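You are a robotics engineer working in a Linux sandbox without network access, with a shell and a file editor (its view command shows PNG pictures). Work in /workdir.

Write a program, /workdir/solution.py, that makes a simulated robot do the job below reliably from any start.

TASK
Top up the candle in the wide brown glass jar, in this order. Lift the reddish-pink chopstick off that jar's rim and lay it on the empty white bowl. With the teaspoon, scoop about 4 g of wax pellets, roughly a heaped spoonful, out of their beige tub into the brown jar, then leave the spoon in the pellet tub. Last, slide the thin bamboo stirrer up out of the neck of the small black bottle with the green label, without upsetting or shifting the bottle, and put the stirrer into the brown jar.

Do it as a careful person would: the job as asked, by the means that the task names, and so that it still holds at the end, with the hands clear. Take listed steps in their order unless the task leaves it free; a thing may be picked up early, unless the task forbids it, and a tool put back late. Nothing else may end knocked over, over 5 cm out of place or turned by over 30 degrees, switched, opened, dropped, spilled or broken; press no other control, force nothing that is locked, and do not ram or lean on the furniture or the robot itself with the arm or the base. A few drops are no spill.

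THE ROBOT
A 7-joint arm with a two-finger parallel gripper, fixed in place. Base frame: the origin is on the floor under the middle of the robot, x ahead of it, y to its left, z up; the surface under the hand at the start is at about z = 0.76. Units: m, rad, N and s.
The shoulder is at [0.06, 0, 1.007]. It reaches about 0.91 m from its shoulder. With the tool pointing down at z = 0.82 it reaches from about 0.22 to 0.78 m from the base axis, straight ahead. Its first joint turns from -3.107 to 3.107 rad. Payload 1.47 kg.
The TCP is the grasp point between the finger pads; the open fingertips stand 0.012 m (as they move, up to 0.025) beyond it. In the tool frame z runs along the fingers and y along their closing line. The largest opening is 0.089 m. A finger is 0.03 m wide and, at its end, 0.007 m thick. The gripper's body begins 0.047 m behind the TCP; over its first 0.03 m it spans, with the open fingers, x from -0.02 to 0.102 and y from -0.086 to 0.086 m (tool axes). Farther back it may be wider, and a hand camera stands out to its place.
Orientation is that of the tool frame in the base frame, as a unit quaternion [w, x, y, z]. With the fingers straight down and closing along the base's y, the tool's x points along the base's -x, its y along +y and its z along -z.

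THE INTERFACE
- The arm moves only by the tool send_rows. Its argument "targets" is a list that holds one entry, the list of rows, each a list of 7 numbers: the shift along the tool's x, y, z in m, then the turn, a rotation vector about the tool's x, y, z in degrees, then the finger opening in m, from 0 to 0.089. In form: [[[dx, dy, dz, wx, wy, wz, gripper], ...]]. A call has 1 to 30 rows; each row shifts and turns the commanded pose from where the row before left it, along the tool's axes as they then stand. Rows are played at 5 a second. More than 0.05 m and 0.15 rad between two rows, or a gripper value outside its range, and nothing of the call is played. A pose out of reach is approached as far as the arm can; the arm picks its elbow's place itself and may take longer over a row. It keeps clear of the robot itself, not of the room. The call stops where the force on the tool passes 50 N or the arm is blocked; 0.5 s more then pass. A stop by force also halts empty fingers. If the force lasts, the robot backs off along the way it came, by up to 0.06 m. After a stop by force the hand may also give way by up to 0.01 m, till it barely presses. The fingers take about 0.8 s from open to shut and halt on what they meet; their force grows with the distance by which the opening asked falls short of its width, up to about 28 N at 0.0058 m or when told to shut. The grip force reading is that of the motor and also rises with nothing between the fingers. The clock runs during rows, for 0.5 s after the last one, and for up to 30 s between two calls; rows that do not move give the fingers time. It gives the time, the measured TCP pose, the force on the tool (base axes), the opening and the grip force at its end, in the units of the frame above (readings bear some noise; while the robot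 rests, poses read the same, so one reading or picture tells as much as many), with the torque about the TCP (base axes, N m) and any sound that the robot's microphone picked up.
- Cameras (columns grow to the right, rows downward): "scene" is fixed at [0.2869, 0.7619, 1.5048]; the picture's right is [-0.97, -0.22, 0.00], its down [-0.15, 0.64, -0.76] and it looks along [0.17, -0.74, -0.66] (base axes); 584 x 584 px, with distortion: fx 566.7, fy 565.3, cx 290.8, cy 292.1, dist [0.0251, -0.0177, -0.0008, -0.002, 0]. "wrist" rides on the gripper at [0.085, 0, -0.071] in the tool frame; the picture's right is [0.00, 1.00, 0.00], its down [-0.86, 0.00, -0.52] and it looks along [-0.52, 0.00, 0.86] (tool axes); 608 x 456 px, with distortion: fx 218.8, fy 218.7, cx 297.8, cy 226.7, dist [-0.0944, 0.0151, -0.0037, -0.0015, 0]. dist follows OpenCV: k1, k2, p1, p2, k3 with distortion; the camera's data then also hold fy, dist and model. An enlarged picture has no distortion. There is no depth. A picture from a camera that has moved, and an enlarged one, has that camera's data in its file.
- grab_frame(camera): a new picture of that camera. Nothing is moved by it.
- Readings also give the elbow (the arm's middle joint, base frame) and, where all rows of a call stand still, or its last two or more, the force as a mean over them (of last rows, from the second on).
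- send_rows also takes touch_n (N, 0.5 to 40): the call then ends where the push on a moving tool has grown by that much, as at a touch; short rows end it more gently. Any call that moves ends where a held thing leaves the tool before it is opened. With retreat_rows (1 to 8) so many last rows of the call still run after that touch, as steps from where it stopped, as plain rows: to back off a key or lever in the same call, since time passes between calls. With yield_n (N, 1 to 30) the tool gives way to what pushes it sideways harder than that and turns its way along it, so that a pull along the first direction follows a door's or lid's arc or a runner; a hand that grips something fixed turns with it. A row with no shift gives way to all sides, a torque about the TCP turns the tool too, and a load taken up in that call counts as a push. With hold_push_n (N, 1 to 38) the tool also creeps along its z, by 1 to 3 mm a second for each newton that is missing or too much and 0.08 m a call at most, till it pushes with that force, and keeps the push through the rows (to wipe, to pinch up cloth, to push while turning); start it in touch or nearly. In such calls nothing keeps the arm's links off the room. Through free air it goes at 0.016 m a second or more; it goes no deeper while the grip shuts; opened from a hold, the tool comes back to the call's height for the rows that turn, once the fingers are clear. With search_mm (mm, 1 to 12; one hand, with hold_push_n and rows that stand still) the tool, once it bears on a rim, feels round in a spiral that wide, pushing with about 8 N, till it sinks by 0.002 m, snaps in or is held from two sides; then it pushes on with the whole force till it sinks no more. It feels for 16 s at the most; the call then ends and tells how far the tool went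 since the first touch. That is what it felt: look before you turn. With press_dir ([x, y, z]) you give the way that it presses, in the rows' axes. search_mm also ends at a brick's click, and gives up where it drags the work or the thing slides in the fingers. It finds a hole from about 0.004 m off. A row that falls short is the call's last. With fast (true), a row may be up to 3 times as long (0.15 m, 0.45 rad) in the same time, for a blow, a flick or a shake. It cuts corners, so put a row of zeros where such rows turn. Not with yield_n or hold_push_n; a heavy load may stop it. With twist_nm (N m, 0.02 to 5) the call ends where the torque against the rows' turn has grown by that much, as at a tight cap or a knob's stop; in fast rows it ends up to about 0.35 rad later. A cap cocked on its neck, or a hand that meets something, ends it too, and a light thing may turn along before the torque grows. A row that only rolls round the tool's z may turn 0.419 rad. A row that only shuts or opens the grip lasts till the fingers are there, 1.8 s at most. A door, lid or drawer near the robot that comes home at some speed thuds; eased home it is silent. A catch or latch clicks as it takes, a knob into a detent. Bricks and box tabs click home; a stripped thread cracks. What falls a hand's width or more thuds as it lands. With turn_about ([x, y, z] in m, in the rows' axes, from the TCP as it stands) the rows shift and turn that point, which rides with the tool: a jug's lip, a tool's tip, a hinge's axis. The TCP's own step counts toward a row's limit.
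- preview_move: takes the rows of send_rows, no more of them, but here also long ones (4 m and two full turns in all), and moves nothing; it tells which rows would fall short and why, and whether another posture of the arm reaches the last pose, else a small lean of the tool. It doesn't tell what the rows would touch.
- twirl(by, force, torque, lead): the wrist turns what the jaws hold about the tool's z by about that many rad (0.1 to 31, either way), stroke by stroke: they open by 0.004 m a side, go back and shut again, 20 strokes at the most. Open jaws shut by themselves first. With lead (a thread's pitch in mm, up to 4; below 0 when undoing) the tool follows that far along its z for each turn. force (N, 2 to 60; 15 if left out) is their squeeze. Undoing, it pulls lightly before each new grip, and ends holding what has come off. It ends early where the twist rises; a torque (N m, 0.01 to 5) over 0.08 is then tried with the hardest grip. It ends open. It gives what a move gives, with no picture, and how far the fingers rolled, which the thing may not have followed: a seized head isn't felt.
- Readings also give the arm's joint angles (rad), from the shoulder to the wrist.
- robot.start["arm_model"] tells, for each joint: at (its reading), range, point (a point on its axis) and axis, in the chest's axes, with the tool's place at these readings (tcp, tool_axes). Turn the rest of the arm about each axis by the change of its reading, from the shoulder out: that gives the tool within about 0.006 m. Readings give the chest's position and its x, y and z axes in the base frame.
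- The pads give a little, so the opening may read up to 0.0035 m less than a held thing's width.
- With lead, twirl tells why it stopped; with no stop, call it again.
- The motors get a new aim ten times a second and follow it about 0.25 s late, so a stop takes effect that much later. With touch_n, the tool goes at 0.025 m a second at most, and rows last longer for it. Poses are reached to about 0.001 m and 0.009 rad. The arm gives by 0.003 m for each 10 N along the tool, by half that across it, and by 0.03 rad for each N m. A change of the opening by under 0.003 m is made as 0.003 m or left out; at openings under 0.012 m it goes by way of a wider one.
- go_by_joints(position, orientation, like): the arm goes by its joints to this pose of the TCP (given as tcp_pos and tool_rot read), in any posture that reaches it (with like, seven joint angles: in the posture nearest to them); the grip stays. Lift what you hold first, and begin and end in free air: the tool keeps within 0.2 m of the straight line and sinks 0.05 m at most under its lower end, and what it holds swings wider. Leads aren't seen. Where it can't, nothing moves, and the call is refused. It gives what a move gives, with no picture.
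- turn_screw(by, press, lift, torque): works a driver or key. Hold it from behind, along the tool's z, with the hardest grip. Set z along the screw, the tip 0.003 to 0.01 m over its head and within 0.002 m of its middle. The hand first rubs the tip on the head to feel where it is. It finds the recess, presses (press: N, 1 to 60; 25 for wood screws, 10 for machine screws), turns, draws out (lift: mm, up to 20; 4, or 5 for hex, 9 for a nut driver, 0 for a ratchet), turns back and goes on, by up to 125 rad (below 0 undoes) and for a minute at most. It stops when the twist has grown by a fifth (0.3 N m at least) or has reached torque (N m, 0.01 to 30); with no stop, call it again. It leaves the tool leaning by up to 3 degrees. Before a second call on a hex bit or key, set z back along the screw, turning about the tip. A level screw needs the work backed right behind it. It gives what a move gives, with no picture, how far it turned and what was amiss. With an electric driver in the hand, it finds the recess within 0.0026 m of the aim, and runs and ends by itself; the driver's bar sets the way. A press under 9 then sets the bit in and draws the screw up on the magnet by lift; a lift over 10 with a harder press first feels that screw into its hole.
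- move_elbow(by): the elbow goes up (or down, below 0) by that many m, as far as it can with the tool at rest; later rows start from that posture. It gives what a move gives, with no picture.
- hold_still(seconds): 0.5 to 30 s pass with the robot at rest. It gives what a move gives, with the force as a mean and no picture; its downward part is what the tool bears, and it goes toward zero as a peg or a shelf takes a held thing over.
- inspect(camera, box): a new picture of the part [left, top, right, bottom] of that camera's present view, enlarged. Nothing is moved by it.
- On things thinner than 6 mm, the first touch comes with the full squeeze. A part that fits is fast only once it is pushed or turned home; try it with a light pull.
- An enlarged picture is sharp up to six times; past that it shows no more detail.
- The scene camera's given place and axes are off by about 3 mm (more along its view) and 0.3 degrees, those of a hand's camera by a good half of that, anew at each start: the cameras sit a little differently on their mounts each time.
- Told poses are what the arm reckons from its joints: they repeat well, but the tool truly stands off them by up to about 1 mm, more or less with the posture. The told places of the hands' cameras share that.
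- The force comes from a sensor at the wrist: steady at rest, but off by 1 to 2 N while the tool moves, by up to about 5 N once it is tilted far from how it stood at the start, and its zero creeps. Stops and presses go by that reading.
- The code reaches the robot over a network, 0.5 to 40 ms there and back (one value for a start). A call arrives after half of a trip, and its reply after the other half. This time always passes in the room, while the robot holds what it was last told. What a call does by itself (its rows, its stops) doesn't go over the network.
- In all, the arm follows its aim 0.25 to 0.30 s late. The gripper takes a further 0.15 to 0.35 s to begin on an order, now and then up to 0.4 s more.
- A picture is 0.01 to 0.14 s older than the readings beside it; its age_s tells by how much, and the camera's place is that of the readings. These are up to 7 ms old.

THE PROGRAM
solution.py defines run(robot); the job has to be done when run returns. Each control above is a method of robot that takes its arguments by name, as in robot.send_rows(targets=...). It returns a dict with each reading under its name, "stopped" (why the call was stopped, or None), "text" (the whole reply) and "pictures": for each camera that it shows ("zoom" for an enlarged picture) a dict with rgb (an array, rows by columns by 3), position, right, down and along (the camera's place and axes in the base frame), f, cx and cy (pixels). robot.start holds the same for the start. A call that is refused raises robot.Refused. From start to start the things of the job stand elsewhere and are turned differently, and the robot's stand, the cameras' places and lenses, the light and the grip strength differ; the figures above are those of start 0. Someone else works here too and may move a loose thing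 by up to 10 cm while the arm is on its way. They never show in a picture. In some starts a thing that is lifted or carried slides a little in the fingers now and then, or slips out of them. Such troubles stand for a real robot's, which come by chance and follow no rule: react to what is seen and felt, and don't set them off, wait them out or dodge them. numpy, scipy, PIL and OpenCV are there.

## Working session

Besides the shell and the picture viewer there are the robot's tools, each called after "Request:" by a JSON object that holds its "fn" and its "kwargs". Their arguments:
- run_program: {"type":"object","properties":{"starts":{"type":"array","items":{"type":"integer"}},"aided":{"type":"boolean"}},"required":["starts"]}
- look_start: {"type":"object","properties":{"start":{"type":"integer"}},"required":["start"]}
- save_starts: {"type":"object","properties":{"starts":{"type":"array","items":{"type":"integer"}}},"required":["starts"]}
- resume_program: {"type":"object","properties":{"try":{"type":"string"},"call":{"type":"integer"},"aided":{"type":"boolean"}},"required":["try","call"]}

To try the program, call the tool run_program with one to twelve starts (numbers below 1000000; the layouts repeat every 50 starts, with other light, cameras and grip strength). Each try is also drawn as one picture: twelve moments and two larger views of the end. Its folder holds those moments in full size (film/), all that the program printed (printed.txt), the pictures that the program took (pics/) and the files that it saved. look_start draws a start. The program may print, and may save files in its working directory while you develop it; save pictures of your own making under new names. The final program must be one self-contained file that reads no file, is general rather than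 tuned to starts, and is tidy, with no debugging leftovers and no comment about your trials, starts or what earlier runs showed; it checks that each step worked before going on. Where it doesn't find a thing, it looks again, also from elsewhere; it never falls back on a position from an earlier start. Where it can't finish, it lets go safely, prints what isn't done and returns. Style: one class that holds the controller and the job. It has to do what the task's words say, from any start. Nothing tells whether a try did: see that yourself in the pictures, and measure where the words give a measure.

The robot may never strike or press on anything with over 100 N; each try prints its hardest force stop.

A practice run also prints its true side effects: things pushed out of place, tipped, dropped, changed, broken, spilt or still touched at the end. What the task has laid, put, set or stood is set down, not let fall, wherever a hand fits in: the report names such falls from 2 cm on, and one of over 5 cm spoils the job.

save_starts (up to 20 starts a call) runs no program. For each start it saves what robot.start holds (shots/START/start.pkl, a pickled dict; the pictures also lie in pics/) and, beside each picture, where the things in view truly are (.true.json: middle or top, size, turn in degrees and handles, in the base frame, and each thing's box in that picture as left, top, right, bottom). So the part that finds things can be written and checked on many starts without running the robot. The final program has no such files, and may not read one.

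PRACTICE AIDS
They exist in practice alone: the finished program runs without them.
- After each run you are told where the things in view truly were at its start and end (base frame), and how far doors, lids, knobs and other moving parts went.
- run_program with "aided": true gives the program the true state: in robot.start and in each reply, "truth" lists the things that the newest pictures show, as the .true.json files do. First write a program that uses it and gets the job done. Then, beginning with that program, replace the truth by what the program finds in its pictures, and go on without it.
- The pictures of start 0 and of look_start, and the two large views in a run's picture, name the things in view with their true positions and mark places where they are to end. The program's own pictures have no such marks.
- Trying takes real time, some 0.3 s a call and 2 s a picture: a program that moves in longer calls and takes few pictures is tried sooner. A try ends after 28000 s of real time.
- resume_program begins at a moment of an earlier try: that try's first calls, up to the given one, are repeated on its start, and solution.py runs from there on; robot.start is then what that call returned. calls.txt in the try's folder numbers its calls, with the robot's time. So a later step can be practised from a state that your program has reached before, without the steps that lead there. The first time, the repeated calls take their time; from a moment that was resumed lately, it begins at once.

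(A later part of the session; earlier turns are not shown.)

```bash
cd /workdir; ls; ls src dev; wc -l src/*; cat dev/build.sh; cat src/a_head* src/a2_pic*
```

```text
__pycache__
dev
pics
runs
shots
solution.py
src
start0
dev:
aided.py
base.py
build.sh
data.py
e1.py
e2.py
e3.py
e4.py
e5.py
e6.py
ed.py
fake.py
hold.pkl
kin.py
m1.png
m2.png
mont.py
o7.txt
p1.py
p10.py
p11.py
p12.py
p13.py
p14.py
p15.py
p16.py
p17.py
p18.py
p19.py
p2.py
p20.py
p21.py
p22.py
p23.py
p24.py
p25.py
p26.py
p27.py
p28.py
p3.py
p4.py
p5.py
p6.py
p7.py
p8.py
p9.py
pv.py
seg.npy
stub.py
summ.py
t1.py
t2.py
t3.py
t4.py
t5.py
t6.py
t7.py
t8.py
tools.py
tr.py
truth.py
watch.py
x1.py
x2.py
x3.py

src:
a2_pic.py
a3_class.py
a_head.py
b_core.py
c_see.py
d_job.py
  337 src/a2_pic.py
    3 src/a3_class.py
  137 src/a_head.py
  310 src/b_core.py
  220 src/c_see.py
  378 src/d_job.py
 1385 total
#!/bin/bash
cd /workdir; cat src/a_head.py src/a2_pic.py src/a3_class.py src/b_core.py src/c_see.py src/d_job.py "$@" > solution.py; python3 -m py_compile solution.py
"""Tops up a candle: chopstick onto the bowl, a spoonful of pellets and the stirrer into the jar.

Poses are 4 x 4 matrices in the base frame, lengths are in m and angles in degrees.
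"""

from itertools import product

import cv2
import numpy as np
from scipy.spatial.transform import Rotation

TABLE = 0.76
FREE_AIR = TABLE + 0.21
UP = np.array([0.0, 0.0, 1.0])

FINGER_TIP = 0.025
WIDE_OPEN = 0.089
AJAR = 0.026

# Straight edges of a wide-open finger in the tool frame, with y counted from its pad.
FINGER_EDGES = np.array([
    [(0.0108, 0.0, 0.0105), (-0.0112, 0.0, 0.0105)], [(-0.0137, 0.0, 0.008), (-0.0137, 0.0, -0.016)],
    [(0.0133, 0.009, 0.010), (0.0133, 0.009, -0.002)], [(0.0133, 0.003, 0.0128), (0.0133, 0.008, 0.0128)]])

# Round things as (radius, height) outlines; a vessel's outline ends at its rim.
OUTLINES = {
    "bowl": [(0.0, 0.008), (0.028, 0.008), (0.064, 0.056)],
    "tub": [(0.052, 0.0), (0.057, 0.088)],
    "jar": [(0.061, 0.0), (0.061, 0.055), (0.050, 0.066), (0.050, 0.079)],
}
WICK = [(0.006, 0.0), (0.006, 0.113), (0.0, 0.113)]
BOTTLE = [(0.013, 0.0), (0.013, 0.06)]
RINGS = {"bowl": [(0.064, 0.054)], "tub": [(0.0572, 0.087)],
         "jar": [(0.0612, 0.054), (0.0607, 0.003), (0.0618, 0.048), (0.049, 0.081)]}
RIM = {name: TABLE + outline[-1][1] for name, outline in OUTLINES.items()}

# Sticks as (length, radius).
STICKS = {"chopstick": (0.215, 0.0036), "stirrer": (0.15, 0.0025)}

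# Thin things as (radius, the mix of light, red and yellow in which they stand out).
STREAKS = {"chopstick": (0.0036, (0, 5, -3.5)), "stirrer": (0.0025, (2, -4, 0)),
           "stirrer in wax": (0.0025, (2, -2, -2)), "handle": (0.004, (0, -2, -6))}

# What is to lean in a vessel, and the stretch of it before and after the rim that shows well.
LEANERS = {"jar": ("stirrer in wax", (-0.035, 0.015)), "tub": ("handle", (-0.012, 0.025))}

# Pale areas on the jar's floor as seen from above, in square metres.
WICK_AREA = 2.1e-4
AREA_PER_GRAM = 2.3e-4

# The spoon as (along, half width, height) from the middle of its bowl's brim, lying on the table.
SPOON_BRIM = 0.010
SPOON_HANDLE = np.array([
    (-0.117, 0.0010, -0.0075), (-0.115, 0.0034, -0.0078), (-0.110, 0.0046, -0.0082),
    (-0.097, 0.0046, -0.0078), (-0.087, 0.0042, -0.0060), (-0.077, 0.0038, -0.0037),
    (-0.057, 0.0028, -0.0005), (-0.040, 0.0022, 0.0024), (-0.030, 0.0022, 0.0030),
    (-0.025, 0.0027, 0.0022)])
SPOON_BOWL = np.array([
    (-0.0225, 0.0034, 0.0015), (-0.0190, 0.0079, 0.0008), (-0.0140, 0.0114, 0.0),
    (-0.0080, 0.0137, -0.0005), (0.0, 0.0144, -0.0007), (0.0070, 0.0135, -0.0007),
    (0.0130, 0.0110, -0.0005), (0.0190, 0.0078, 0.0), (0.0225, 0.0040, 0.0),
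    (0.0233, 0.0010, 0.0)])
SPOON_GRIP = -0.052
SPOON_TAIL = -0.104

# The spoon's ways in the tub, as (forward of its middle, over its rim, pitch).
SCOOP = [(-0.005, 0.045, 0), (-0.010, 0.012, 48), (-0.010, -0.018, 48), (0.004, -0.038, 46),
         (0.025, -0.038, 37), (0.027, -0.028, 30), (0.027, -0.017, 22), (0.024, -0.007, 15),
         (0.018, 0.004, 8), (0.010, 0.018, -2), (0.000, 0.045, -2)]
REST = [(0.0, 0.045, 0), (0.004, 0.010, 32), (0.010, -0.015, 32), (0.024, -0.029, 29)]


def unit(vector):
    vector = np.asarray(vector, float)
    return vector / np.linalg.norm(vector, axis=-1, keepdims=True)


def shift(*offset):
    pose = np.eye(4)
    pose[:3, 3] = np.ravel(offset)
    return pose


def turn(axis, angle):
    axis = np.eye(3)["xyz".index(axis)] if isinstance(axis, str) else unit(axis)
    pose = np.eye(4)
    pose[:3, :3] = cv2.Rodrigues(axis * np.radians(angle))[0]
    return pose


def inverse(pose):
    return np.linalg.inv(pose)


def apply(pose, points):
    return np.asarray(points, float) @ pose[:3, :3].T + pose[:3, 3]


def heading(vector):
    return np.degrees(np.arctan2(vector[1], vector[0]))


def gap(first, second):
    """The distance and the angle between two poses."""
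    cosine = (np.trace(first[:3, :3].T @ second[:3, :3]) - 1) / 2
    return np.linalg.norm(first[:3, 3] - second[:3, 3]), np.degrees(np.arccos(np.clip(cosine, -1, 1)))


def blend(first, second, share):
    pose = np.eye(4)
    twist = Rotation.from_matrix(first[:3, :3].T @ second[:3, :3]).as_rotvec()
    pose[:3, :3] = first[:3, :3] @ Rotation.from_rotvec(twist * share).as_matrix()
    pose[:3, 3] = first[:3, 3] + share * (second[:3, 3] - first[:3, 3])
    return pose


def subdivide(poses, step, angle):
    """The poses after the first, with enough between them to keep to this step and angle."""
    path = []
    for first, second in zip(poses, poses[1:]):
        distance, rotation = gap(first, second)
        count = max(1, int(np.ceil(max(distance / step, rotation / angle))))
        path += [blend(first, second, k / count) for k in range(1, count)] + [second]
    return path


def hand(azimuth, lean=0.0):
    """Fingers down, the camera toward the azimuth, the fingertips leaning that way too."""
    return turn("z", azimuth) @ turn("y", -lean) @ turn("x", 180)


def along(origin, direction):
    """A stick's frame: x along it and z as near to up as can be."""
    direction = unit(direction)
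    return shift(origin) @ turn("z", heading(direction)) @ turn("y", -np.degrees(np.arcsin(direction[2])))


# -------------------------------------------------------------------- reading pictures

def develop(picture):
    """Adds the layers that the scores read: colour (light, red, yellow, roughness) and edges."""
    red, green, blue = np.moveaxis(np.log(picture["rgb"].astype(np.float32) + 20), 2, 0)
    colour = cv2.GaussianBlur(np.dstack([(red + green + blue) / 3, red - green, green - blue]), (0, 0), 0.7)
    slope = (cv2.Sobel(colour, -1, 1, 0) + 1j * cv2.Sobel(colour, -1, 0, 1)) / 8
    energy, grain = (np.abs(slope) ** 2).sum(2), (slope ** 2).sum(2)
    grain = np.dstack([grain.real, grain.imag])
    edges = grain / (cv2.dilate(energy, np.ones((3, 3))) + 2e-4)[..., None]
    lined = np.linalg.norm(cv2.GaussianBlur(grain, (0, 0), 2), axis=2)
    rough = np.sqrt(np.maximum(cv2.GaussianBlur(energy, (0, 0), 2) - lined, 0))
    return {"fy": picture["f"], "dist": np.zeros(5), **picture, "position": np.array(picture["position"]),
            "axes": np.array([picture["right"], picture["down"], picture["along"]]),
            "colour": np.dstack([colour, rough]), "edges": edges}


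def project(picture, points):
    """The columns and rows at which a picture shows the points."""
    x, y, z = np.moveaxis(((points - picture["position"]) @ picture["axes"].T).astype(np.float32), -1, 0)
    z = np.maximum(z, 0.47 * np.hypot(x, y) + 1e-6)
    x, y = x / z, y / z
    k1, k2, p1, p2, k3 = map(float, picture["dist"])
    square = x * x + y * y
    scale = 1 + square * (k1 + square * (k2 + square * k3)) + 2 * (p1 * y + p2 * x)
    return (picture["cx"] - 0.5 + picture["f"] * (x * scale + p2 * square),
            picture["cy"] - 0.5 + picture["fy"] * (y * scale + p1 * square))


def read(layer, columns, rows):
    """A layer's channels at these places; not a number where they are out of sight."""
    count = columns.size
    maps = [np.resize(part, (count // 1024 + 1, 1024)) for part in (columns, rows)]
    values = cv2.remap(layer, *maps, cv2.INTER_LINEAR, borderValue=(np.nan,) * 4)
    return values.reshape(-1, layer.shape[2])[:count].T.reshape(-1, *columns.shape)


def colours(picture, points):
    return read(picture["colour"], *project(picture, points))


def average(values):
    """The mean along the last axis of what is in sight, or not a number if that is too little."""
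    seen = np.isfinite(values).sum(-1)
    return np.nansum(values, -1) / np.where(3 * seen > values.shape[-1], seen, np.nan)


def match(picture, outlines):
    """How well edges run along outlines (..., point, xyz), from about 0 to 1."""
    columns, rows = project(picture, outlines)
    across, down = np.gradient(columns, axis=-1), np.gradient(rows, axis=-1)
    real, imaginary = read(picture["edges"], columns, rows)
    agreement = real * (down * down - across * across) - 2 * imaginary * across * down
    agreement /= across * across + down * down + 1e-9
    return np.nansum(agreement, -1) / np.maximum(np.isfinite(agreement).sum(-1), 0.7 * rows.shape[-1])


def pixel_size(picture, point):
    return np.linalg.norm(point - picture["position"]) / picture["f"]


def lattice(*ranges):
    return np.stack(np.meshgrid(*ranges, indexing="ij"), -1).reshape(-1, len(ranges))


def patch(centre, radius, step):
    """Places (x, y) that cover a disc."""
    offsets = lattice(*[np.arange(-(radius // step), radius // step + 1) * step] * 2)
    return centre[:2] + offsets[np.linalg.norm(offsets, axis=1) <= radius]


def circle(radius, height, count):
    angles = np.linspace(0, 2 * np.pi, count, endpoint=False)
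    return np.c_[radius * np.cos(angles), radius * np.sin(angles), np.full(count, height)]


def placed(shape, places, plane=shift(0, 0, TABLE)):
    """A shape at each of the places (x, y) or (x, y, angle) in a plane."""
    spin = np.exp(1j * np.radians(places[:, 2:])) if places.shape[1] > 2 else 1.0
    flat = (shape[:, 0] + 1j * shape[:, 1]) * spin + places[:, :1] + 1j * places[:, 1:2]
    return apply(plane, np.stack([flat.real, flat.imag, np.broadcast_to(shape[:, 2], flat.shape)], -1))


def turned(places, step):
    """Each of the places (x, y) at every azimuth."""
    azimuths = np.arange(0, 360, step)
    return np.c_[np.repeat(places, len(azimuths), axis=0), np.tile(azimuths, len(places))]


def rate(score, guesses):
    parts = [score(guesses[begin:begin + 10000]) for begin in range(0, len(guesses), 10000)]
    return np.nan_to_num(np.concatenate(parts), nan=-9.0)


def best(score, guesses, count):
    return guesses[np.argsort(-rate(score, guesses))[:count]]


def climb(score, guess, steps):
    """The top of the score next to the guess, as (score, place)."""
    moves = lattice(*[(0.0, -step, step) for step in steps])
    for _ in range(4):
        for _ in range(12):
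            values = rate(score, guess + moves)
            guess = guess + moves[values.argmax()]
            if not values.argmax():
                break
        moves = moves / 2
    return values.max(), guess


def peaks(score, guesses, steps, count=1):
    """The highest tops of the score that lie apart, as (score, place)."""
    guesses, tops = best(score, guesses, 3000), []
    while len(guesses) and len(tops) < count + 2:
        tops.append(climb(score, guesses[0], steps))
        guesses = guesses[np.linalg.norm(guesses[:, :2] - guesses[0, :2], axis=1) > 8 * steps[0]]
    return sorted(tops, key=lambda top: -top[0])[:count]


def vessel_looks(picture, name, places):
    """From -1 to 1: whether what stands at the places has this vessel's colour and texture."""
    radius, height = RINGS[name][0]
    inside = np.vstack([circle(0.016, height - 0.015, 5), circle(0.033, height - 0.015, 10)])
    if name == "jar":
        inside = circle(0.057, 0.058, 16)
    light, red, yellow, rough = average(colours(picture, placed(inside, places)))
    if name == "bowl":
        signs = [(0.04 - rough) / 0.02, (0.3 - red - yellow) / 0.1, (light - 4.8) / 0.2]
    elif name == "tub":
        signs = [(rough - 0.05) / 0.02, (0.25 - red) / 0.1, (light - 4.3) / 0.2, (yellow - 0.02) / 0.05]
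    else:
        around = average(colours(picture, placed(circle(radius + 0.025, height / 2, 12), places))[0])
        signs = [(around - light - 0.05) / 0.3, (4.65 - light) / 0.3, (red + yellow - 0.15) / 0.1]
    return np.clip(np.min(signs, axis=0), -1, 1)


def silhouette(picture, name, places, count):
    """For each direction, the point of a vessel's rings that shows farthest out."""
    rings = np.array([placed(circle(*ring, count), places) for ring in RINGS[name]])
    sight = rings - picture["position"]
    outward = (sight * circle(1, 0, count)).sum(-1) / -sight[..., 2]
    return np.take_along_axis(rings, outward.argmax(0)[None, ..., None], 0)[0]


def vessels_in(picture, name, centre, radius, count=1):
    """The likeliest places of a vessel around the centre, as (score, place)."""
    def looks(places):
        return vessel_looks(picture, name, places)

    def score(places, points=64):
        return match(picture, silhouette(picture, name, places, points)) + 0.3 * (looks(places) - 1)

    step = max(0.001, 1.3 * pixel_size(picture, np.r_[centre[:2], RIM[name]]))
    guesses = patch(centre, radius, step)
    guesses = np.vstack([guesses[rate(looks, guesses) > 0], centre[:2]])
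    return peaks(score, best(lambda places: score(places, 16), guesses, 2000), (step, step), count)


def spoon_outline(begin=0, fineness=2):
    side = np.vstack([SPOON_HANDLE[begin:], SPOON_BOWL])
    side = np.linspace(side[:-1], side[1:], fineness, endpoint=False, axis=1).reshape(-1, 3)
    return np.vstack([side, side[::-1] * (1, -1, 1)])


def shade(picture, shape, places):
    """How light and how colourful the picture is on a shape."""
    light, red, yellow, _ = colours(picture, placed(shape + UP * SPOON_BRIM, places))
    return average(light), average(np.abs(red) + np.abs(yellow))


def spoons_in(picture, centre, radius, count=1):
    """The likeliest places (x, y, azimuth) of the spoon's bowl around the centre, as (score, place)."""
    def steel(inside, around, places):
        (light, colour), (outer_light, outer_colour) = (shade(picture, shape, places) for shape in (inside, around))
        return np.min([1.5 * (outer_colour - colour), 1.0 - 3 * colour, 0.8 - 2 * (outer_light - light)], axis=0)

    def bowl(places):
        return steel(circle(0.008, 0, 8), circle(0.03, 0, 12), places)

    def looks(places):
        whole = np.vstack([SPOON_HANDLE[2:] * (1, 0, 1), circle(0.009, 0, 10) * (1.7, 1, 1)])
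        beside = np.vstack([SPOON_HANDLE[2:], SPOON_BOWL[::2]]) + (0, 0.007, 0)
        return np.minimum(bowl(places), steel(whole, np.vstack([beside, beside * (1, -1, 1)]), places))

    def score(places):
        outline = placed(spoon_outline() + UP * SPOON_BRIM, places)
        return match(picture, outline) + np.clip(looks(places), -0.3, 0.3) - 0.3

    step = 1.3 * pixel_size(picture, np.r_[centre[:2], TABLE])
    guesses = best(looks, turned(best(bowl, patch(centre, radius, 0.004), 1500), 4), 5000)
    tops = [peaks(score, turned(patch(place, 0.012, 0.8 * step), 2), (step / 2, step / 2, 1.0))[0]
            for _, place in peaks(score, guesses, (step, step, 1.5), count + 1)]
    return sorted(tops, key=lambda top: -top[0])[:count]


def spoon_near(picture, place):
    """The spoon's outline right by a place (x, y, azimuth), as (score, place)."""
    offsets = lattice(*[np.arange(-0.007, 0.0075, 0.001)] * 2, np.arange(-6, 6.5, 1.5))
    return peaks(lambda places: match(picture, placed(spoon_outline() + UP * SPOON_BRIM, places)),
                 place + offsets, (0.0005, 0.0005, 0.7))[0]


def held_spoon(picture, spoon):
    """How the spoon has turned and slid between the pads, as (score, change to its pose)."""
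    pivot = shift(SPOON_GRIP, 0, 0) @ turn("x", 90)
    shape, plane = apply(inverse(pivot), spoon_outline(8, 4)), spoon @ pivot

    def score(moves):
        return match(picture, placed(shape, moves * (1, 0, 1), plane) + moves[:, 1, None, None] * plane[:3, 2])

    moves = lattice(np.arange(-0.012, 0.0125, 0.001), np.arange(-0.002, 0.0022, 0.0005), np.arange(-20, 21, 2))
    value, (slide, aside, pitch) = peaks(score, moves, (0.0005, 0.0003, 1.0))[0]
    return value, pivot @ shift(slide, 0, aside) @ turn("z", pitch) @ inverse(pivot)


def grams_in_jar(picture, jar):
    """Roughly how much wax lies in the jar as pellets, by the pale area on its dark floor."""
    floor = colours(picture, np.insert(patch(jar, 0.042, 0.001), 2, TABLE + 0.012, axis=1))[0]
    glass = np.nanmedian(colours(picture, placed(circle(0.057, 0.058, 32), jar[None]))[0])
    pale = floor > min(np.nanpercentile(floor, 20), glass + 0.25) + 0.4
    return (pale.sum() * 1e-6 - WICK_AREA) / AREA_PER_GRAM


def ridge(picture, name, ends, count=40):
    """From -1 to 1: how much of the way between pairs of ends runs along this kind of stick."""
    first, second = ends[..., :1, :], ends[..., 1:, :]
    points = first + (np.arange(count)[:, None] + 0.5) / count * (second - first)
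    sight = points - picture["position"]
    side = unit(np.cross(second - first, sight))
    radius, tint = STREAKS[name]
    outer = 1.4 * radius + np.linalg.norm(sight, axis=-1, keepdims=True) / picture["f"]
    left, near, far, right = (np.tensordot(tint, colours(picture, points + offset * side)[:3], 1)
                              for offset in (-outer, -0.4 * radius, 0.4 * radius, outer))
    return np.nan_to_num(np.tanh(np.minimum(near - left, far - right))).mean(-1)


def stick_score(picture, name, ends):
    """Highest where the ends are those of the stick, or of the part of it that shows."""
    columns, rows = project(picture, ends)
    length = np.hypot(np.diff(columns), np.diff(rows))[..., 0] * pixel_size(picture, ends.mean((0, 1)))
    return (ridge(picture, name, ends, 100) - 0.25) * length


def sticks_in(picture, name, centre, radius, count=1):
    """The likeliest sticks around the centre, as (score, their ends as if at the centre's height)."""
    piece = np.outer((-0.2, 0.2), (STICKS[name][0], 0, 0)) + UP * (centre[2] - TABLE)

    def spot(places):
        tint = np.tensordot(STREAKS[name][1], colours(picture, placed(cross, places))[:3], 1)
        return tint[:, 0] - tint[:, 1:].reshape(-1, 2, 2).max(2).min(1)

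    def ends(guesses):
        return np.insert(guesses.reshape(-1, 2, 2), 2, centre[2], axis=2)

    def score(guesses):
        return stick_score(picture, name, ends(guesses))

    cross = np.vstack([(0, 0, piece[0, 2]), circle(0.01, piece[0, 2], 4)[[0, 2, 1, 3]]])
    guesses = turned(best(spot, patch(centre, radius, 0.002), 1500), 6)
    found = []
    for _, place in peaks(lambda places: ridge(picture, name, placed(piece, places), 12),
                          guesses[guesses[:, 2] < 180], (0.003, 0.003, 2), count + 2):
        first, second = placed(piece, place[None])[0, :, :2]
        spans = lattice(np.arange(-2, 0.5, 0.1), np.arange(0.55, 3, 0.1))
        guess = best(score, (first + spans[..., None] * (second - first)).reshape(-1, 4), 1)[0]
        value, guess = climb(score, guess, (0.002,) * 4)
        found.append((value / STICKS[name][0], ends(guess)[0]))
    return sorted(found, key=lambda top: -top[0])[:count]


def triangulate(first, second, name, ends):
    """Slides a stick's ends along the first picture's lines of sight to where the second shows it."""
    def at(heights):
        sight = ends - first["position"]
        return first["position"] + sight * ((heights - first["position"][2]) / sight[:, 2])[..., None]

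    def score(heights):
        return stick_score(second, name, at(heights))

    levels = np.arange(TABLE - 0.01, TABLE + 0.18, 0.003)
    heights = peaks(score, lattice(levels, levels), (0.002, 0.002))[0][1]
    for level in np.array([TABLE, RIM["bowl"], RIM["jar"]]) + STICKS[name][1]:
        if np.abs(heights - level).max() < 0.008:
            heights = np.full(2, level)
    return ridge(second, name, at(heights)), at(heights)


def bottle_looks(picture, places):
    """From -1 to 1: whether a small dark bottle with a green label stands at the places."""
    label, glass = (np.median(colours(picture, placed(circle(0.009, height, 9), places)), axis=-1)
                    for height in (0.014, 0.037))
    around = average(colours(picture, placed(circle(0.03, 0.028, 12), places))[0])
    signs = [(around - np.maximum(label[0], glass[0]) - 0.15) / 0.5, (0.28 - glass[1]) / 0.12,
             (label[2] - label[1]) / 0.1]
    return np.clip(np.min(signs, axis=0), -1, 1)


def bottles_in(picture, centre, radius, count=1):
    """The likeliest places of the bottle with the stirrer in it, as (score, place)."""
    stirrer = np.array([(0.004, 0, 0.065), (0.019, 0, 0.148)])

    def score(places):
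        return np.minimum(bottle_looks(picture, places), ridge(picture, "stirrer", placed(stirrer, places), 12))

    guesses = best(lambda places: bottle_looks(picture, places), patch(centre, radius, 0.003), 1000)
    return peaks(score, turned(guesses, 20), (0.003, 0.003, 10), count)


def standing_stirrer(pictures, bottle):
    """The stirrer in a bottle near this place as (score, its points at the neck and the top)."""
    def ends(guesses):
        return np.insert(guesses.reshape(-1, 2, 2), 2, TABLE + np.array([0.062, 0.149]), axis=2)

    def score(guesses):
        return np.mean([ridge(picture, "stirrer", ends(guesses), 20) for picture in pictures], axis=0)

    def sharper(guesses):
        points, total = np.linspace(*np.moveaxis(ends(guesses), 1, 0), 40, axis=1), score(guesses)
        for picture, radius in product(pictures, np.array([1, -1]) * STICKS["stirrer"][1]):
            side = unit(np.cross(points[:, -1:] - points[:, :1], points - picture["position"]))
            total += match(picture, points + radius * side) / len(pictures)
        return total

    offsets = lattice(*[np.arange(-0.012, 0.013, 0.003)] * 2, *[np.arange(-0.021, 0.022, 0.003)] * 2)
    offsets[:, 2:] += offsets[:, :2]
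    guess = peaks(sharper, best(score, np.tile(bottle[:2], 2) + offsets, 200), (0.001,) * 4)[0][1][None]
    return score(guess)[0], ends(guess)[0]


def leans_on_rim(picture, vessel, centre):
    """From -1 to 1: whether the thing that belongs in a vessel leans out over its rim."""
    (radius, height), (name, stretch) = OUTLINES[vessel][-1], LEANERS[vessel]
    piece = np.outer(stretch, (0.8, 0, 0.6)) + UP * (height + 0.003)
    rim = centre + circle(radius, 0, 360)[:, :2]
    places = np.vstack([np.c_[rim, np.arange(360) + askew] for askew in range(-40, 41, 4)])
    return ridge(picture, name, placed(piece, places), 20).max()
```

```bash
cd /workdir; cat src/a3_class* src/b_core*
```

```text
class CandleJob:
    """The controller and the job. A step that goes wrong raises RuntimeError and is tried again."""

    def __init__(self, robot):
        self.robot = robot
        self.reading = robot.start
        self.pose = self.measured_pose()
        self.grip = min(WIDE_OPEN, robot.start["opening"])
        self.load_arm(robot.start)
        self.load_cameras(robot.start)
        self.overview = None
        self.seen = {}
        self.vessels = {}
        self.sticks = {}
        self.spoon = None
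        self.bottle = None
        self.held = None
        self.hold = None
        self.disturbed = False
        self.poured = False

    # ---------------------------------------------------------------- the arm's model

    def load_arm(self, start):
        model = start["arm_model"]
        chest = shift(start["chest position"])
        chest[:3, :3] = np.transpose(start["chest axes"])
        self.joint_zero = np.array(model["at"])
        self.joint_range = np.array(model["range"])
        self.joint_points = apply(chest, model["point"])
        self.joint_axes = unit(model["axis"]) @ chest[:3, :3].T
        self.joint_cross = np.cross(np.eye(3), self.joint_axes[:, None])
        self.tool_zero = chest @ shift(model["tcp"])
        self.tool_zero[:3, :3] = Rotation.from_matrix(
            chest[:3, :3] @ np.transpose(model["tool_axes"])).as_matrix()
        self.shoulder = self.joint_points[1]

    def forward(self, joints):
        """The tool's pose and the Jacobian at these joint angles."""
        angles = (joints - self.joint_zero)[:, None, None]
        cross = self.joint_cross
        turns = np.eye(3) + np.sin(angles) * cross + (1 - np.cos(angles)) * (cross @ cross)
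        link, points, axes = np.eye(4), np.empty((7, 3)), np.empty((7, 3))
        for k in range(7):
            points[k] = link[:3, :3] @ self.joint_points[k] + link[:3, 3]
            axes[k] = link[:3, :3] @ self.joint_axes[k]
            link[:3, :3] = link[:3, :3] @ turns[k]
            link[:3, 3] = points[k] - link[:3, :3] @ self.joint_points[k]
        pose = link @ self.tool_zero
        return pose, np.vstack([np.cross(axes, pose[:3, 3] - points).T, 0.3 * axes.T])

    def solve(self, pose, joints, relax=0.0):
        """Joint angles near these that reach the pose with some reserve, or None."""
        low, high = self.joint_range.T
        for count in range(45 if relax else 15):
            now, jacobian = self.forward(joints)
            twist = cv2.Rodrigues(pose[:3, :3] @ now[:3, :3].T)[0].ravel()
            error = np.r_[pose[:3, 3] - now[:3, 3], 0.3 * twist]
            inverted = jacobian.T @ np.linalg.inv(jacobian @ jacobian.T + 2e-4 * np.eye(6))
            wish = 1.2 * (np.maximum(low + 0.3 - joints, 0) - np.maximum(joints - high + 0.3, 0))
            wish[2] -= relax * joints[2]
            change = inverted @ error + (wish - inverted @ jacobian @ wish) * (count < 35)
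            if np.linalg.norm(error) < 1e-3 and (not relax or np.abs(change).max() < 3e-3):
                return joints if joints[3] > 0.65 else None
            change *= min(1.0, 0.4 / np.abs(change).max())
            joints = np.clip(joints + change, low + 0.04, high - 0.04)
        return None

    def postures(self, pose):
        """Yields postures that reach the pose, the plainest first."""
        outward = self.outward(pose[:3, 3])
        roll = np.radians((outward - heading(pose[:3, 1]) + 90) % 360 - 180)
        outward = np.radians(outward)
        seeds = [(0.0, 0.0, roll)]
        seeds += [(side, 0.0, roll) for side in (0.9, -0.9)]
        seeds += [(side, -2.0 * side, roll + 2.0 * side) for side in (1.2, -1.2)]
        for swivel, forearm, wrist in seeds:
            wrist = np.clip((wrist + np.pi) % (2 * np.pi) - np.pi, -2.8, 2.8)
            seed = np.array([outward - 0.7 * swivel, 0.3, swivel, 1.6, forearm, 1.0, wrist])
            joints = self.solve(pose, seed, relax=0.02 if swivel else 0.3)
            if joints is not None:
                yield joints

    def follow(self, joints, poses):
        """The posture after going through the poses, or None if the arm can't."""
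        for pose in subdivide([self.forward(joints)[0]] + list(poses), 0.05, 15):
            joints = self.solve(pose, joints)
            if joints is None:
                return None
        return joints

    def reachable(self, poses):
        """Whether the arm can go through the poses from its plainest posture at the first."""
        joints = next(self.postures(poses[0]), None)
        return joints is not None and self.follow(joints, poses[1:]) is not None

    def outward(self, point):
        return heading(np.asarray(point)[:2] - self.shoulder[:2])

    # ---------------------------------------------------------------- keeping clear

    @staticmethod
    def hand_points(opening):
        """Points on the fingers, their links, the gripper's body, the camera and the wrist."""
        half = opening / 2
        slices = [  # z, the values of x, the values of y (mirrored)
            (0.025, (-0.016, 0, 0.016), (half, half + 0.007)),
            (0.012, (-0.016, 0, 0.016), (half, half + 0.014)),
            (-0.005, (-0.016, 0.016), (half, half + 0.015)),
            (-0.022, (-0.016, 0.016), (half, half + 0.017)),
            (-0.036, (-0.012, 0.012), (half + 0.015, half + 0.031)),
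            (-0.050, (-0.008, 0.008), (half + 0.044,)),
            (-0.050, (-0.021, 0.021), (0, 0.025, 0.05)),
            (-0.066, (-0.008, 0.008), (half + 0.053,)),
            (-0.085, (-0.027, 0.027), (0.025, 0.053)),
            (-0.085, (-0.066, -0.04), (0.016,)),
            (-0.130, (-0.066,), (0.016,)),
            (-0.064, (0.097,), (0.014,)), (-0.077, (0.074,), (0.014,)),
            (-0.087, (0.112,), (0.014,)), (-0.100, (0.06, 0.09), (0.014,)),
            (-0.130, (-0.036, 0.036), (0, 0.05)),
            (-0.190, (-0.042, 0, 0.042), (0, 0.055)),
            (-0.260, (-0.05, 0, 0.05), (0, 0.05))]
        return np.array([(x, side * y, z) for z, xs, ys in slices
                         for x, y, side in product(xs, ys, (1, -1))])

    @staticmethod
    def distance_to_outline(points, centre, outline):
        local = np.c_[np.linalg.norm(points[:, :2] - centre[:2], axis=1), points[:, 2] - TABLE]
        nearest = np.inf
        for first, second in zip(np.array(outline), np.array(outline)[1:]):
            edge = second - first
            share = np.clip((local - first) @ edge / (edge @ edge), 0, 1)
            nearest = min(nearest, np.linalg.norm(local - first - share[:, None] * edge, axis=1).min())
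        return nearest

    def clearance(self, poses, shape, spare=()):
        """The least distance from a shape, taken through the poses, to the known things."""
        path = [poses[0]] + subdivide(poses, 0.012, 8)
        points = np.vstack([apply(pose, shape) for pose in path])
        solids = [(centre, OUTLINES[name]) for name, centre in self.vessels.items() if name not in spare]
        if "jar" in self.vessels and "wick" not in spare:
            solids.append((self.vessels["jar"], WICK))
        if self.bottle is not None and "bottle" not in spare:
            solids.append((self.bottle, BOTTLE))
        room = [self.distance_to_outline(points, centre, outline) for centre, outline in solids]
        if "table" not in spare:
            room.append(points[:, 2].min() - TABLE)
        for name, stick in self.sticks.items():
            if name not in spare and name != self.held:
                local = apply(inverse(stick), points)
                local[:, 0] -= np.clip(local[:, 0], 0, STICKS[name][0])
                room.append(np.linalg.norm(local, axis=1).min() - STICKS[name][1])
        return min(room, default=np.inf)

    @staticmethod
    def shape_of(name):
        if name == "spoon":
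            return np.vstack([SPOON_HANDLE, SPOON_BOWL, SPOON_BOWL * (1, -1, 1), (0, 0, -SPOON_BRIM)])
        return np.outer(np.linspace(0, STICKS[name][0], 30), (1, 0, 0))

    def tool_points(self):
        """Points on the hand and on what it holds, in the tool frame."""
        load = [apply(inverse(self.hold), self.shape_of(self.held))] if self.held else []
        return np.vstack([self.hand_points(self.grip), *load])

    def raised(self, pose):
        """The pose, lifted until the hand and what it holds are above everything on the table."""
        return shift(UP * max(0.0, FREE_AIR - apply(pose, self.tool_points())[:, 2].min())) @ pose

    def from_beside(self, poses):
        """The poses, led by one to the side, where the hand and its load don't hide what is below."""
        sideways = 0.085 * unit(poses[0][:3, 1] * (1, 1, 0))
        options = [shift(side * sideways + UP * 0.015) @ poses[0] for side in (1, -1)]
        return [min(options, key=lambda pose: abs(np.linalg.norm((pose[:3, 3] - self.shoulder)[:2]) - 0.45)), *poses]

    # ---------------------------------------------------------------- moving

    def measured_pose(self):
        pose = shift(self.reading["tcp_pos"])
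        pose[:3, :3] = Rotation.from_quat(np.roll(self.reading["tool_rot"], -1)).as_matrix()
        return pose

    def joints(self):
        return np.array(self.reading["joint angles"])

    def rows(self, poses):
        rows = []
        for first, second in zip([self.pose] + poses, poses):
            step = inverse(first) @ second
            twist = Rotation.from_matrix(step[:3, :3]).as_rotvec(degrees=True)
            rows.append([*step[:3, 3].tolist(), *twist.tolist(), float(self.grip)])
        return rows

    def arrive(self, reading, goal):
        """Takes in a move's reading; tells whether the tool got to its goal."""
        self.reading = reading
        measured = self.measured_pose()
        distance, angle = gap(measured, goal)
        there = not reading["stopped"] and distance < 0.004 and angle < 1.5
        self.pose = blend(goal, measured, 0.5) if there else measured
        if self.held and reading["opening"] < 0.0015:
            name, self.held = self.held, None
            self.seen[name] = measured[:2, 3]
            raise RuntimeError(f"the {name} slipped out of the fingers")
        return there

    def move(self, poses, step=0.03, angle=7.0, touch=None):
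        """Goes through the poses. With touch (N), tells whether a touch ended the move."""
        path = subdivide([self.pose] + list(poses), step, angle)
        options = {"touch_n": touch} if touch else {}
        for begin in range(0, len(path), 30):
            part = path[begin:begin + 30]
            reading = self.robot.send_rows(targets=[self.rows(part)], **options)
            if not self.arrive(reading, part[-1]):
                if touch and reading["stopped"]:
                    return True
                if reading["stopped"] or gap(self.pose, part[-1])[0] > 0.012:
                    raise RuntimeError(reading["stopped"] or "the arm fell short")
        return False

    def creep(self, poses, step=0.005):
        """Goes slowly through the poses, where nothing is meant to be touched hard."""
        if self.move(poses, step, 3.0, touch=4.0):
            raise RuntimeError("the hand met something on its way")

    def touch_down(self, pose, step, force):
        """Goes toward the pose until something stops the tool twice at the same place."""
        place = None
        while self.move([pose], step, 2.0, touch=force):
            if place is not None and gap(place, self.pose)[0] < 0.002:
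                return True
            place = self.pose
        return False

    def feel_table(self, grasp):
        """Lowers the fingers to where they barely clear the table."""
        self.move([shift(UP * 0.006) @ grasp], 0.004)
        if not self.move([shift(UP * -0.006) @ grasp], 0.0015, touch=2.0):
            raise RuntimeError("the fingers didn't find the table")
        self.move([shift(UP * 0.0005) @ self.pose])

    def retreat(self, way, step):
        """Shifts the hand this way, drawing it in as well where the arm is too far stretched."""
        inward = -unit((self.pose[:3, 3] - self.shoulder) * (1, 1, 0))
        options = [shift(way + inward * distance) @ self.pose for distance in (0.0, 0.015, 0.03, 0.045, 0.06)]
        self.move([next((pose for pose in options if self.follow(self.joints(), [pose]) is not None),
                        options[-1])], step)

    def rise(self):
        """Lifts the hand into free air."""
        height = self.raised(self.pose)[2, 3] - self.pose[2, 3]
        if height > 0.005:
            self.retreat(UP * height, 0.03)

    def can_move(self, poses):
        """Asks the robot whether it can go through the poses from where it is."""
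        reply = self.robot.preview_move(targets=[self.rows(list(poses))])
        return not str(reply.get("would fall short", "")).startswith("row")

    def travel(self, pose, then=()):
        """Goes by free air to the pose, in a posture from which the poses after it can be reached."""
        above = self.raised(pose)
        self.rise()
        for joints in self.postures(above):
            if self.follow(joints, [pose, *then]) is None:
                continue
            orientation = np.roll(Rotation.from_matrix(above[:3, :3]).as_quat(), 1)
            try:
                reading = self.robot.go_by_joints(
                    position=above[:3, 3].tolist(), orientation=orientation.tolist(), like=joints.tolist())
            except self.robot.Refused:
                continue
            if not self.arrive(reading, above) and reading["stopped"]:
                raise RuntimeError(reading["stopped"])
            if not then or self.can_move([pose, *then]):
                if gap(self.pose, pose)[0] > 0.002:
                    self.move([pose])
                return True
        return False

        self.grip = opening
        self.arrive(self.robot.send_rows(targets=[self.rows([self.pose] * 2)]), self.pose)
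        return self.reading["opening"]

    def take(self, name, hold):
        """Shuts the fingers on a thing; hold is the tool's pose in that thing's frame."""
        if not 0.003 < self.set_grip(0.0) < 0.012:
            self.set_grip(AJAR)
            raise RuntimeError(f"the fingers missed the {name}")
        self.held, self.hold = name, hold

    def release(self):
        """Lets go and draws the fingers back."""
        self.held = None
        self.set_grip(0.018)
        self.robot.hold_still(seconds=0.5)
        self.retreat(-0.045 * self.pose[:3, 2], 0.006)


    def lay_down(self, roll=0.0):
        """Sets what is held down on a bare part of the table, as level as the hand allows."""
        shape = self.tool_points()
        lean = np.clip(np.degrees(np.arcsin(self.hold[0, 2] * np.sign(self.hold[0, 0]))), -25, 25)
        for place, swing in product(self.bare_places(), (0, 90, -90, 180)):
            pose = hand(self.outward(place) + swing, lean) @ turn("x", roll)
            middle = apply(pose @ inverse(self.hold), self.shape_of(self.held)).mean(0)
            pose = shift(*(place - middle[:2]), TABLE - apply(pose, shape)[:, 2].min()) @ pose
            if (self.clearance([pose], shape, ("table",)) > 0.03 and self.travel(shift(UP * 0.03) @ pose, [pose])
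                    and self.touch_down(shift(UP * -0.015) @ pose, 0.003, 2.0)):
                self.seen[self.held] = place
                return self.release()
        raise RuntimeError(f"there is no bare place for the {self.held}")
```

```bash
cd /workdir; cat src/c_see.py
```

```text
    # ---------------------------------------------------------------- looking

    def load_cameras(self, start):
        """Notes where the bench is and, by the open fingers, how far the hand camera is off its told place."""
        scene, wrist = start["pictures"]["scene"], develop(start["pictures"]["wrist"])
        eye, look = np.array(scene["position"]), np.array(scene["along"])
        self.bench = eye + look * (TABLE - eye[2]) / look[2]
        self.wrist = apply(inverse(self.pose), wrist["position"])
        edges = np.linspace(FINGER_EDGES[:, 0], FINGER_EDGES[:, 1], 12, axis=1) + (0, self.grip / 2, 0)
        edges = np.vstack([edges, edges * (1, -1, 1)])

        def score(errors):
            return match(wrist, apply(self.pose, edges - errors[:, None, None])).mean(-1)

        value, error = peaks(score, lattice(*[np.arange(-0.007, 0.0075, 0.001)] * 3), (0.0006,) * 3)[0]
        self.camera_error = error if value > 0.45 else np.zeros(3)

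    def look(self, at_held=False):
        """A picture from the hand camera; the hand and what it holds are left out unless asked for."""
        picture = develop(self.robot.grab_frame(camera="wrist")["pictures"]["wrist"])
        picture["position"] += self.pose[:3, :3] @ self.camera_error
        return picture if at_held else self.blank_hand(picture)

    def blank_hand(self, picture):
        points = self.hand_points(self.reading["opening"])
        fingers = points[(points[:, 2] > -0.07) & (np.abs(points[:, 0]) < 0.02)]
        body = lattice((0.022, -0.03), np.linspace(-0.062, 0.062, 7), (-0.046, -0.065))
        parts = [body] + [fingers[(side * fingers[:, 1] >= 0) & (low <= fingers[:, 2]) & (fingers[:, 2] <= high)]
                          for side in (1, -1) for low, high in ((-0.025, 0.03), (-0.07, -0.02))]
        if self.held:
            cube = lattice(*[(-0.004, 0.004)] * 3)
            parts.append(apply(inverse(self.hold), self.shape_of(self.held)[:, None] + cube).reshape(-1, 3))
        mask = np.zeros(picture["rgb"].shape[:2], np.uint8)
        for part in parts:
            corners = np.transpose(project(picture, apply(self.measured_pose(), part))).astype(np.int32)
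            cv2.fillConvexPoly(mask, cv2.convexHull(corners), 1)
        hidden = cv2.dilate(mask, np.ones((7, 7))) > 0
        picture["colour"][hidden] = picture["edges"][hidden] = np.nan
        return picture

    def view_of(self, point, distance=0.36, slant=0, swing=0):
        """A picture of a point from about this slant, and this swing round from the robot's side."""
        aim = hand(0, 9) @ turn("x", 24 if self.held else 0)
        options = product((0, 10, 20, 32, -10, -20), (0, 20, -20, 40, -40, 70, -70, 100, -100))
        for more, further in sorted(options, key=lambda option: abs(option[0]) + abs(option[1]) / 2):
            pose = self.raised(shift(point) @ turn("z", self.outward(point) + swing + further)
                               @ turn("y", -slant - more) @ shift(0, 0, distance) @ aim @ shift(-self.wrist))
            joints = next(self.postures(pose), None)
            if joints is not None and joints[3] < 2.85 and self.travel(pose):
                return self.look()
        raise RuntimeError("there is no place to look from")

    def lookouts(self):
        """Yields wide pictures of the bench: the last one taken, then new ones from other places."""
        if self.overview:
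            yield self.overview
        for distance, swing in ((0.55, 0), (0.4, 0), (0.55, 40), (0.55, -40), (0.4, 80), (0.4, -80)):
            place = self.shoulder + distance * turn("z", self.outward(self.bench) + swing)[:3, 0]
            self.overview = self.view_of((*place[:2], TABLE), 0.52, 10)
            yield self.overview
            if not swing:
                yield develop(self.robot.grab_frame(camera="scene")["pictures"]["scene"])

    def leads(self, name):
        """Yields places where a thing may be: where it was last seen, then what wide pictures suggest."""
        if name in self.seen:
            yield self.seen[name]
        for picture in self.lookouts():
            if name in RINGS:
                tops = [top for top in vessels_in(picture, name, self.bench, 0.7, 2) if top[0] > 0.33]
            elif name == "spoon":
                tops = [top for top in spoons_in(picture, self.bench, 0.7, 2) if top[0] > 0.35]
            else:
                tops = [top for top in bottles_in(picture, self.bench, 0.7) if name == "stirrer" and top[0] > 0.55]
                if name == "chopstick" or self.bottle is not None:
                    tops += [(value, ends.mean(0)) for value, ends in
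                             sticks_in(picture, name, (*self.bench[:2], TABLE + 0.03), 0.7, 2) if value > 0.4]
            yield from (place[:2] for _, place in tops if 0.15 < np.linalg.norm(place[:2] - self.shoulder[:2]) < 0.95)

    def find(self, name):
        """Measures where a thing is, from close by."""
        measure = {"spoon": self.measure_spoon, "chopstick": self.measure_stick,
                   "stirrer": self.measure_stirrer}.get(name, self.measure_vessel)
        if not any(measure(name, place) for place in self.leads(name)):
            raise RuntimeError(f"the {name} can't be found")

    def close_in(self, search, place, enough):
        """Searches from over a place, and again while what turns up is doubtful or far off."""
        for slant, swing in ((0, 0), (10, 30), (20, -30), (0, 0)):
            value, found = search(self.view_of((*place[:2], TABLE), 0.36, slant, swing), place, 0.2)[0]
            if value > enough and np.linalg.norm(found[:2] - place[:2]) < 0.05:
                return found
            if value < enough - 0.1:
                break
            place = found
        return None

    def measure_vessel(self, name, lead):
        place = self.close_in(lambda picture, *area: vessels_in(picture, name, *area), lead, 0.36)
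        if place is not None:
            self.seen[name] = self.vessels[name] = place
        return place is not None

    def measure_spoon(self, name, lead):
        place = self.close_in(spoons_in, lead, 0.43)
        if place is not None:
            self.disturbed |= name in self.seen or np.linalg.norm(place[:2] - lead) > 0.025
            self.note_spoon(place)
        return place is not None

    def note_spoon(self, place):
        self.seen["spoon"] = place[:2]
        self.spoon = shift(*place[:2], TABLE + SPOON_BRIM) @ turn("z", place[2])

    def measure_stick(self, name, place):
        """Finds a lying or leaning stick from above, and its height from one side."""
        centre = np.r_[place, TABLE + 0.04]
        first = self.view_of(centre, 0.34)
        tops = [ends for value, ends in sticks_in(first, name, centre, 0.16, 3) if value > 0.25]
        if not tops:
            return False
        swing = (heading(tops[0][1] - tops[0][0]) - self.outward(centre)) % 180 - 90
        second = self.view_of(tops[0].mean(0), 0.34, 30, np.clip(swing, -60, 60))
        length = STICKS[name][0]
        for ends in tops:
            value, ends = triangulate(first, second, name, ends)
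            low, high = ends[np.argsort(ends[:, 2])]
            shortfall = length - np.linalg.norm(high - low)
            in_jar = np.linalg.norm(low[:2] - self.vessels["jar"]) < 0.06 and high[2] - low[2] > 0.025
            if value > 0.4 and -0.02 < shortfall < (0.07 if in_jar else 0.02):
                direction = unit(high - low)
                self.sticks[name] = along(low - direction * shortfall * (1.0 if in_jar else 0.5), direction)
                self.seen[name] = ends.mean(0)[:2]
                return True
        return False

    def measure_stirrer(self, name, place):
        """Finds the stirrer standing in its bottle, from three sides, or else where it has fallen."""
        value, bottle = bottles_in(self.view_of((*place, TABLE + 0.08), 0.3, 42), place, 0.4)[0]
        if value > 0.55:
            pictures = [self.view_of((*bottle[:2], TABLE + 0.08), 0.3, 42, swing) for swing in (0, -40, 40)]
            value, (neck, top) = standing_stirrer(pictures, bottle)
            if value > 0.5:
                direction = unit(top - neck)
                self.sticks[name] = along(neck + direction * (TABLE + 0.004 - neck[2]) / direction[2], direction)
                self.seen[name] = self.bottle = neck[:2] - 0.014 * direction[:2]
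                return True
        return self.bottle is not None and self.measure_stick(name, place)

    def confirm_stick(self, name):
        """Makes sure that the stick is still ahead of the fingers, and corrects its place sideways."""
        picture, stick = self.look(), self.sticks[name]
        if stick[2, 0] > 0.9:
            there = rate(lambda places: bottle_looks(picture, places), patch(self.bottle, 0.004, 0.002)).max() > 0.25
        else:
            ends, side = apply(stick, self.shape_of(name)[[0, -1]]), self.pose[:3, 1]
            value, offsets = peaks(lambda offsets: ridge(picture, name, ends + offsets[..., None] * side),
                                   lattice(*[np.arange(-0.008, 0.0085, 0.001)] * 2), (0.0005, 0.0005))[0]
            there = value > 0.15
            if there:
                low, high = ends + offsets[:, None] * side
                self.sticks[name] = along(low, high - low)
        if not there:
            raise RuntimeError(f"the {name} was moved")

    def confirm_spoon(self):
        """Makes sure that the spoon is still under the fingers, and corrects its place."""
        before = self.spoon
        value, place = spoon_near(self.look(), np.r_[before[:2, 3], heading(before[:3, 0])])
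        self.note_spoon(place)
        distance, angle = gap(before, self.spoon)
        if value < 0.32 or distance > 0.008 or angle > 6:
            raise RuntimeError("the spoon was moved")

    def has_moved(self, name):
        """Looks at a vessel under the hand, if need be from higher up; tells whether it was moved."""
        before, start = self.vessels[name], self.pose
        value, place = vessels_in(self.look(), name, before, 0.13)[0]
        if value < 0.38 and (value < 0.1 or np.linalg.norm(place - before) > 0.012):
            self.retreat(UP * 0.1, 0.008)
            value, place = vessels_in(self.look(), name, before, 0.13)[0]
            self.move([start], 0.008)
        if value > 0.1 and np.linalg.norm(place - before) < 0.012:
            return False
        if value > 0.38:
            self.seen[name] = self.vessels[name] = place
        else:
            self.find(name)
        return True

    def spoon_in_hand(self):
        """How the empty spoon shows in the fingers, as (score, change to its pose)."""
        return held_spoon(self.look(at_held=True), self.measured_pose() @ inverse(self.hold))

    def has_slid(self):
        """Tells whether the hold on the spoon had to be corrected."""
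        value, change = self.spoon_in_hand()
        distance, angle = gap(np.eye(4), change)
        if value < 0.36 or (distance < 0.003 and angle < 3):
            return False
        self.hold = inverse(change) @ self.hold
        return True

    def pellets_in_jar(self):
        grams = grams_in_jar(self.view_of((*self.vessels["jar"], TABLE), 0.33), self.vessels["jar"])
        return grams > 1.6

    def leans_in(self, vessel):
        """Looks from up to three sides whether the spoon leans in the tub, or the stirrer in the jar."""
        self.find(vessel)
        centre = self.vessels[vessel]
        return any(leans_on_rim(self.view_of((*centre, TABLE), 0.33, slant, swing), vessel, centre) > 0.42
                   for slant, swing in ((0, 0), (12, 50), (12, -50)))

    def bare_places(self):
        """Places around the middle of the bench, those of the evenest colour first."""
        picture = self.view_of((*self.bench[:2], TABLE), 0.52, 10)
        disc = np.vstack([circle(radius, 0, 30) for radius in (0.02, 0.05, 0.08, 0.11)])
        return best(lambda places: -np.ptp(colours(picture, placed(disc, places))[:3], axis=-1).sum(0),
                    patch(self.bench, 0.35, 0.03), 30)
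```

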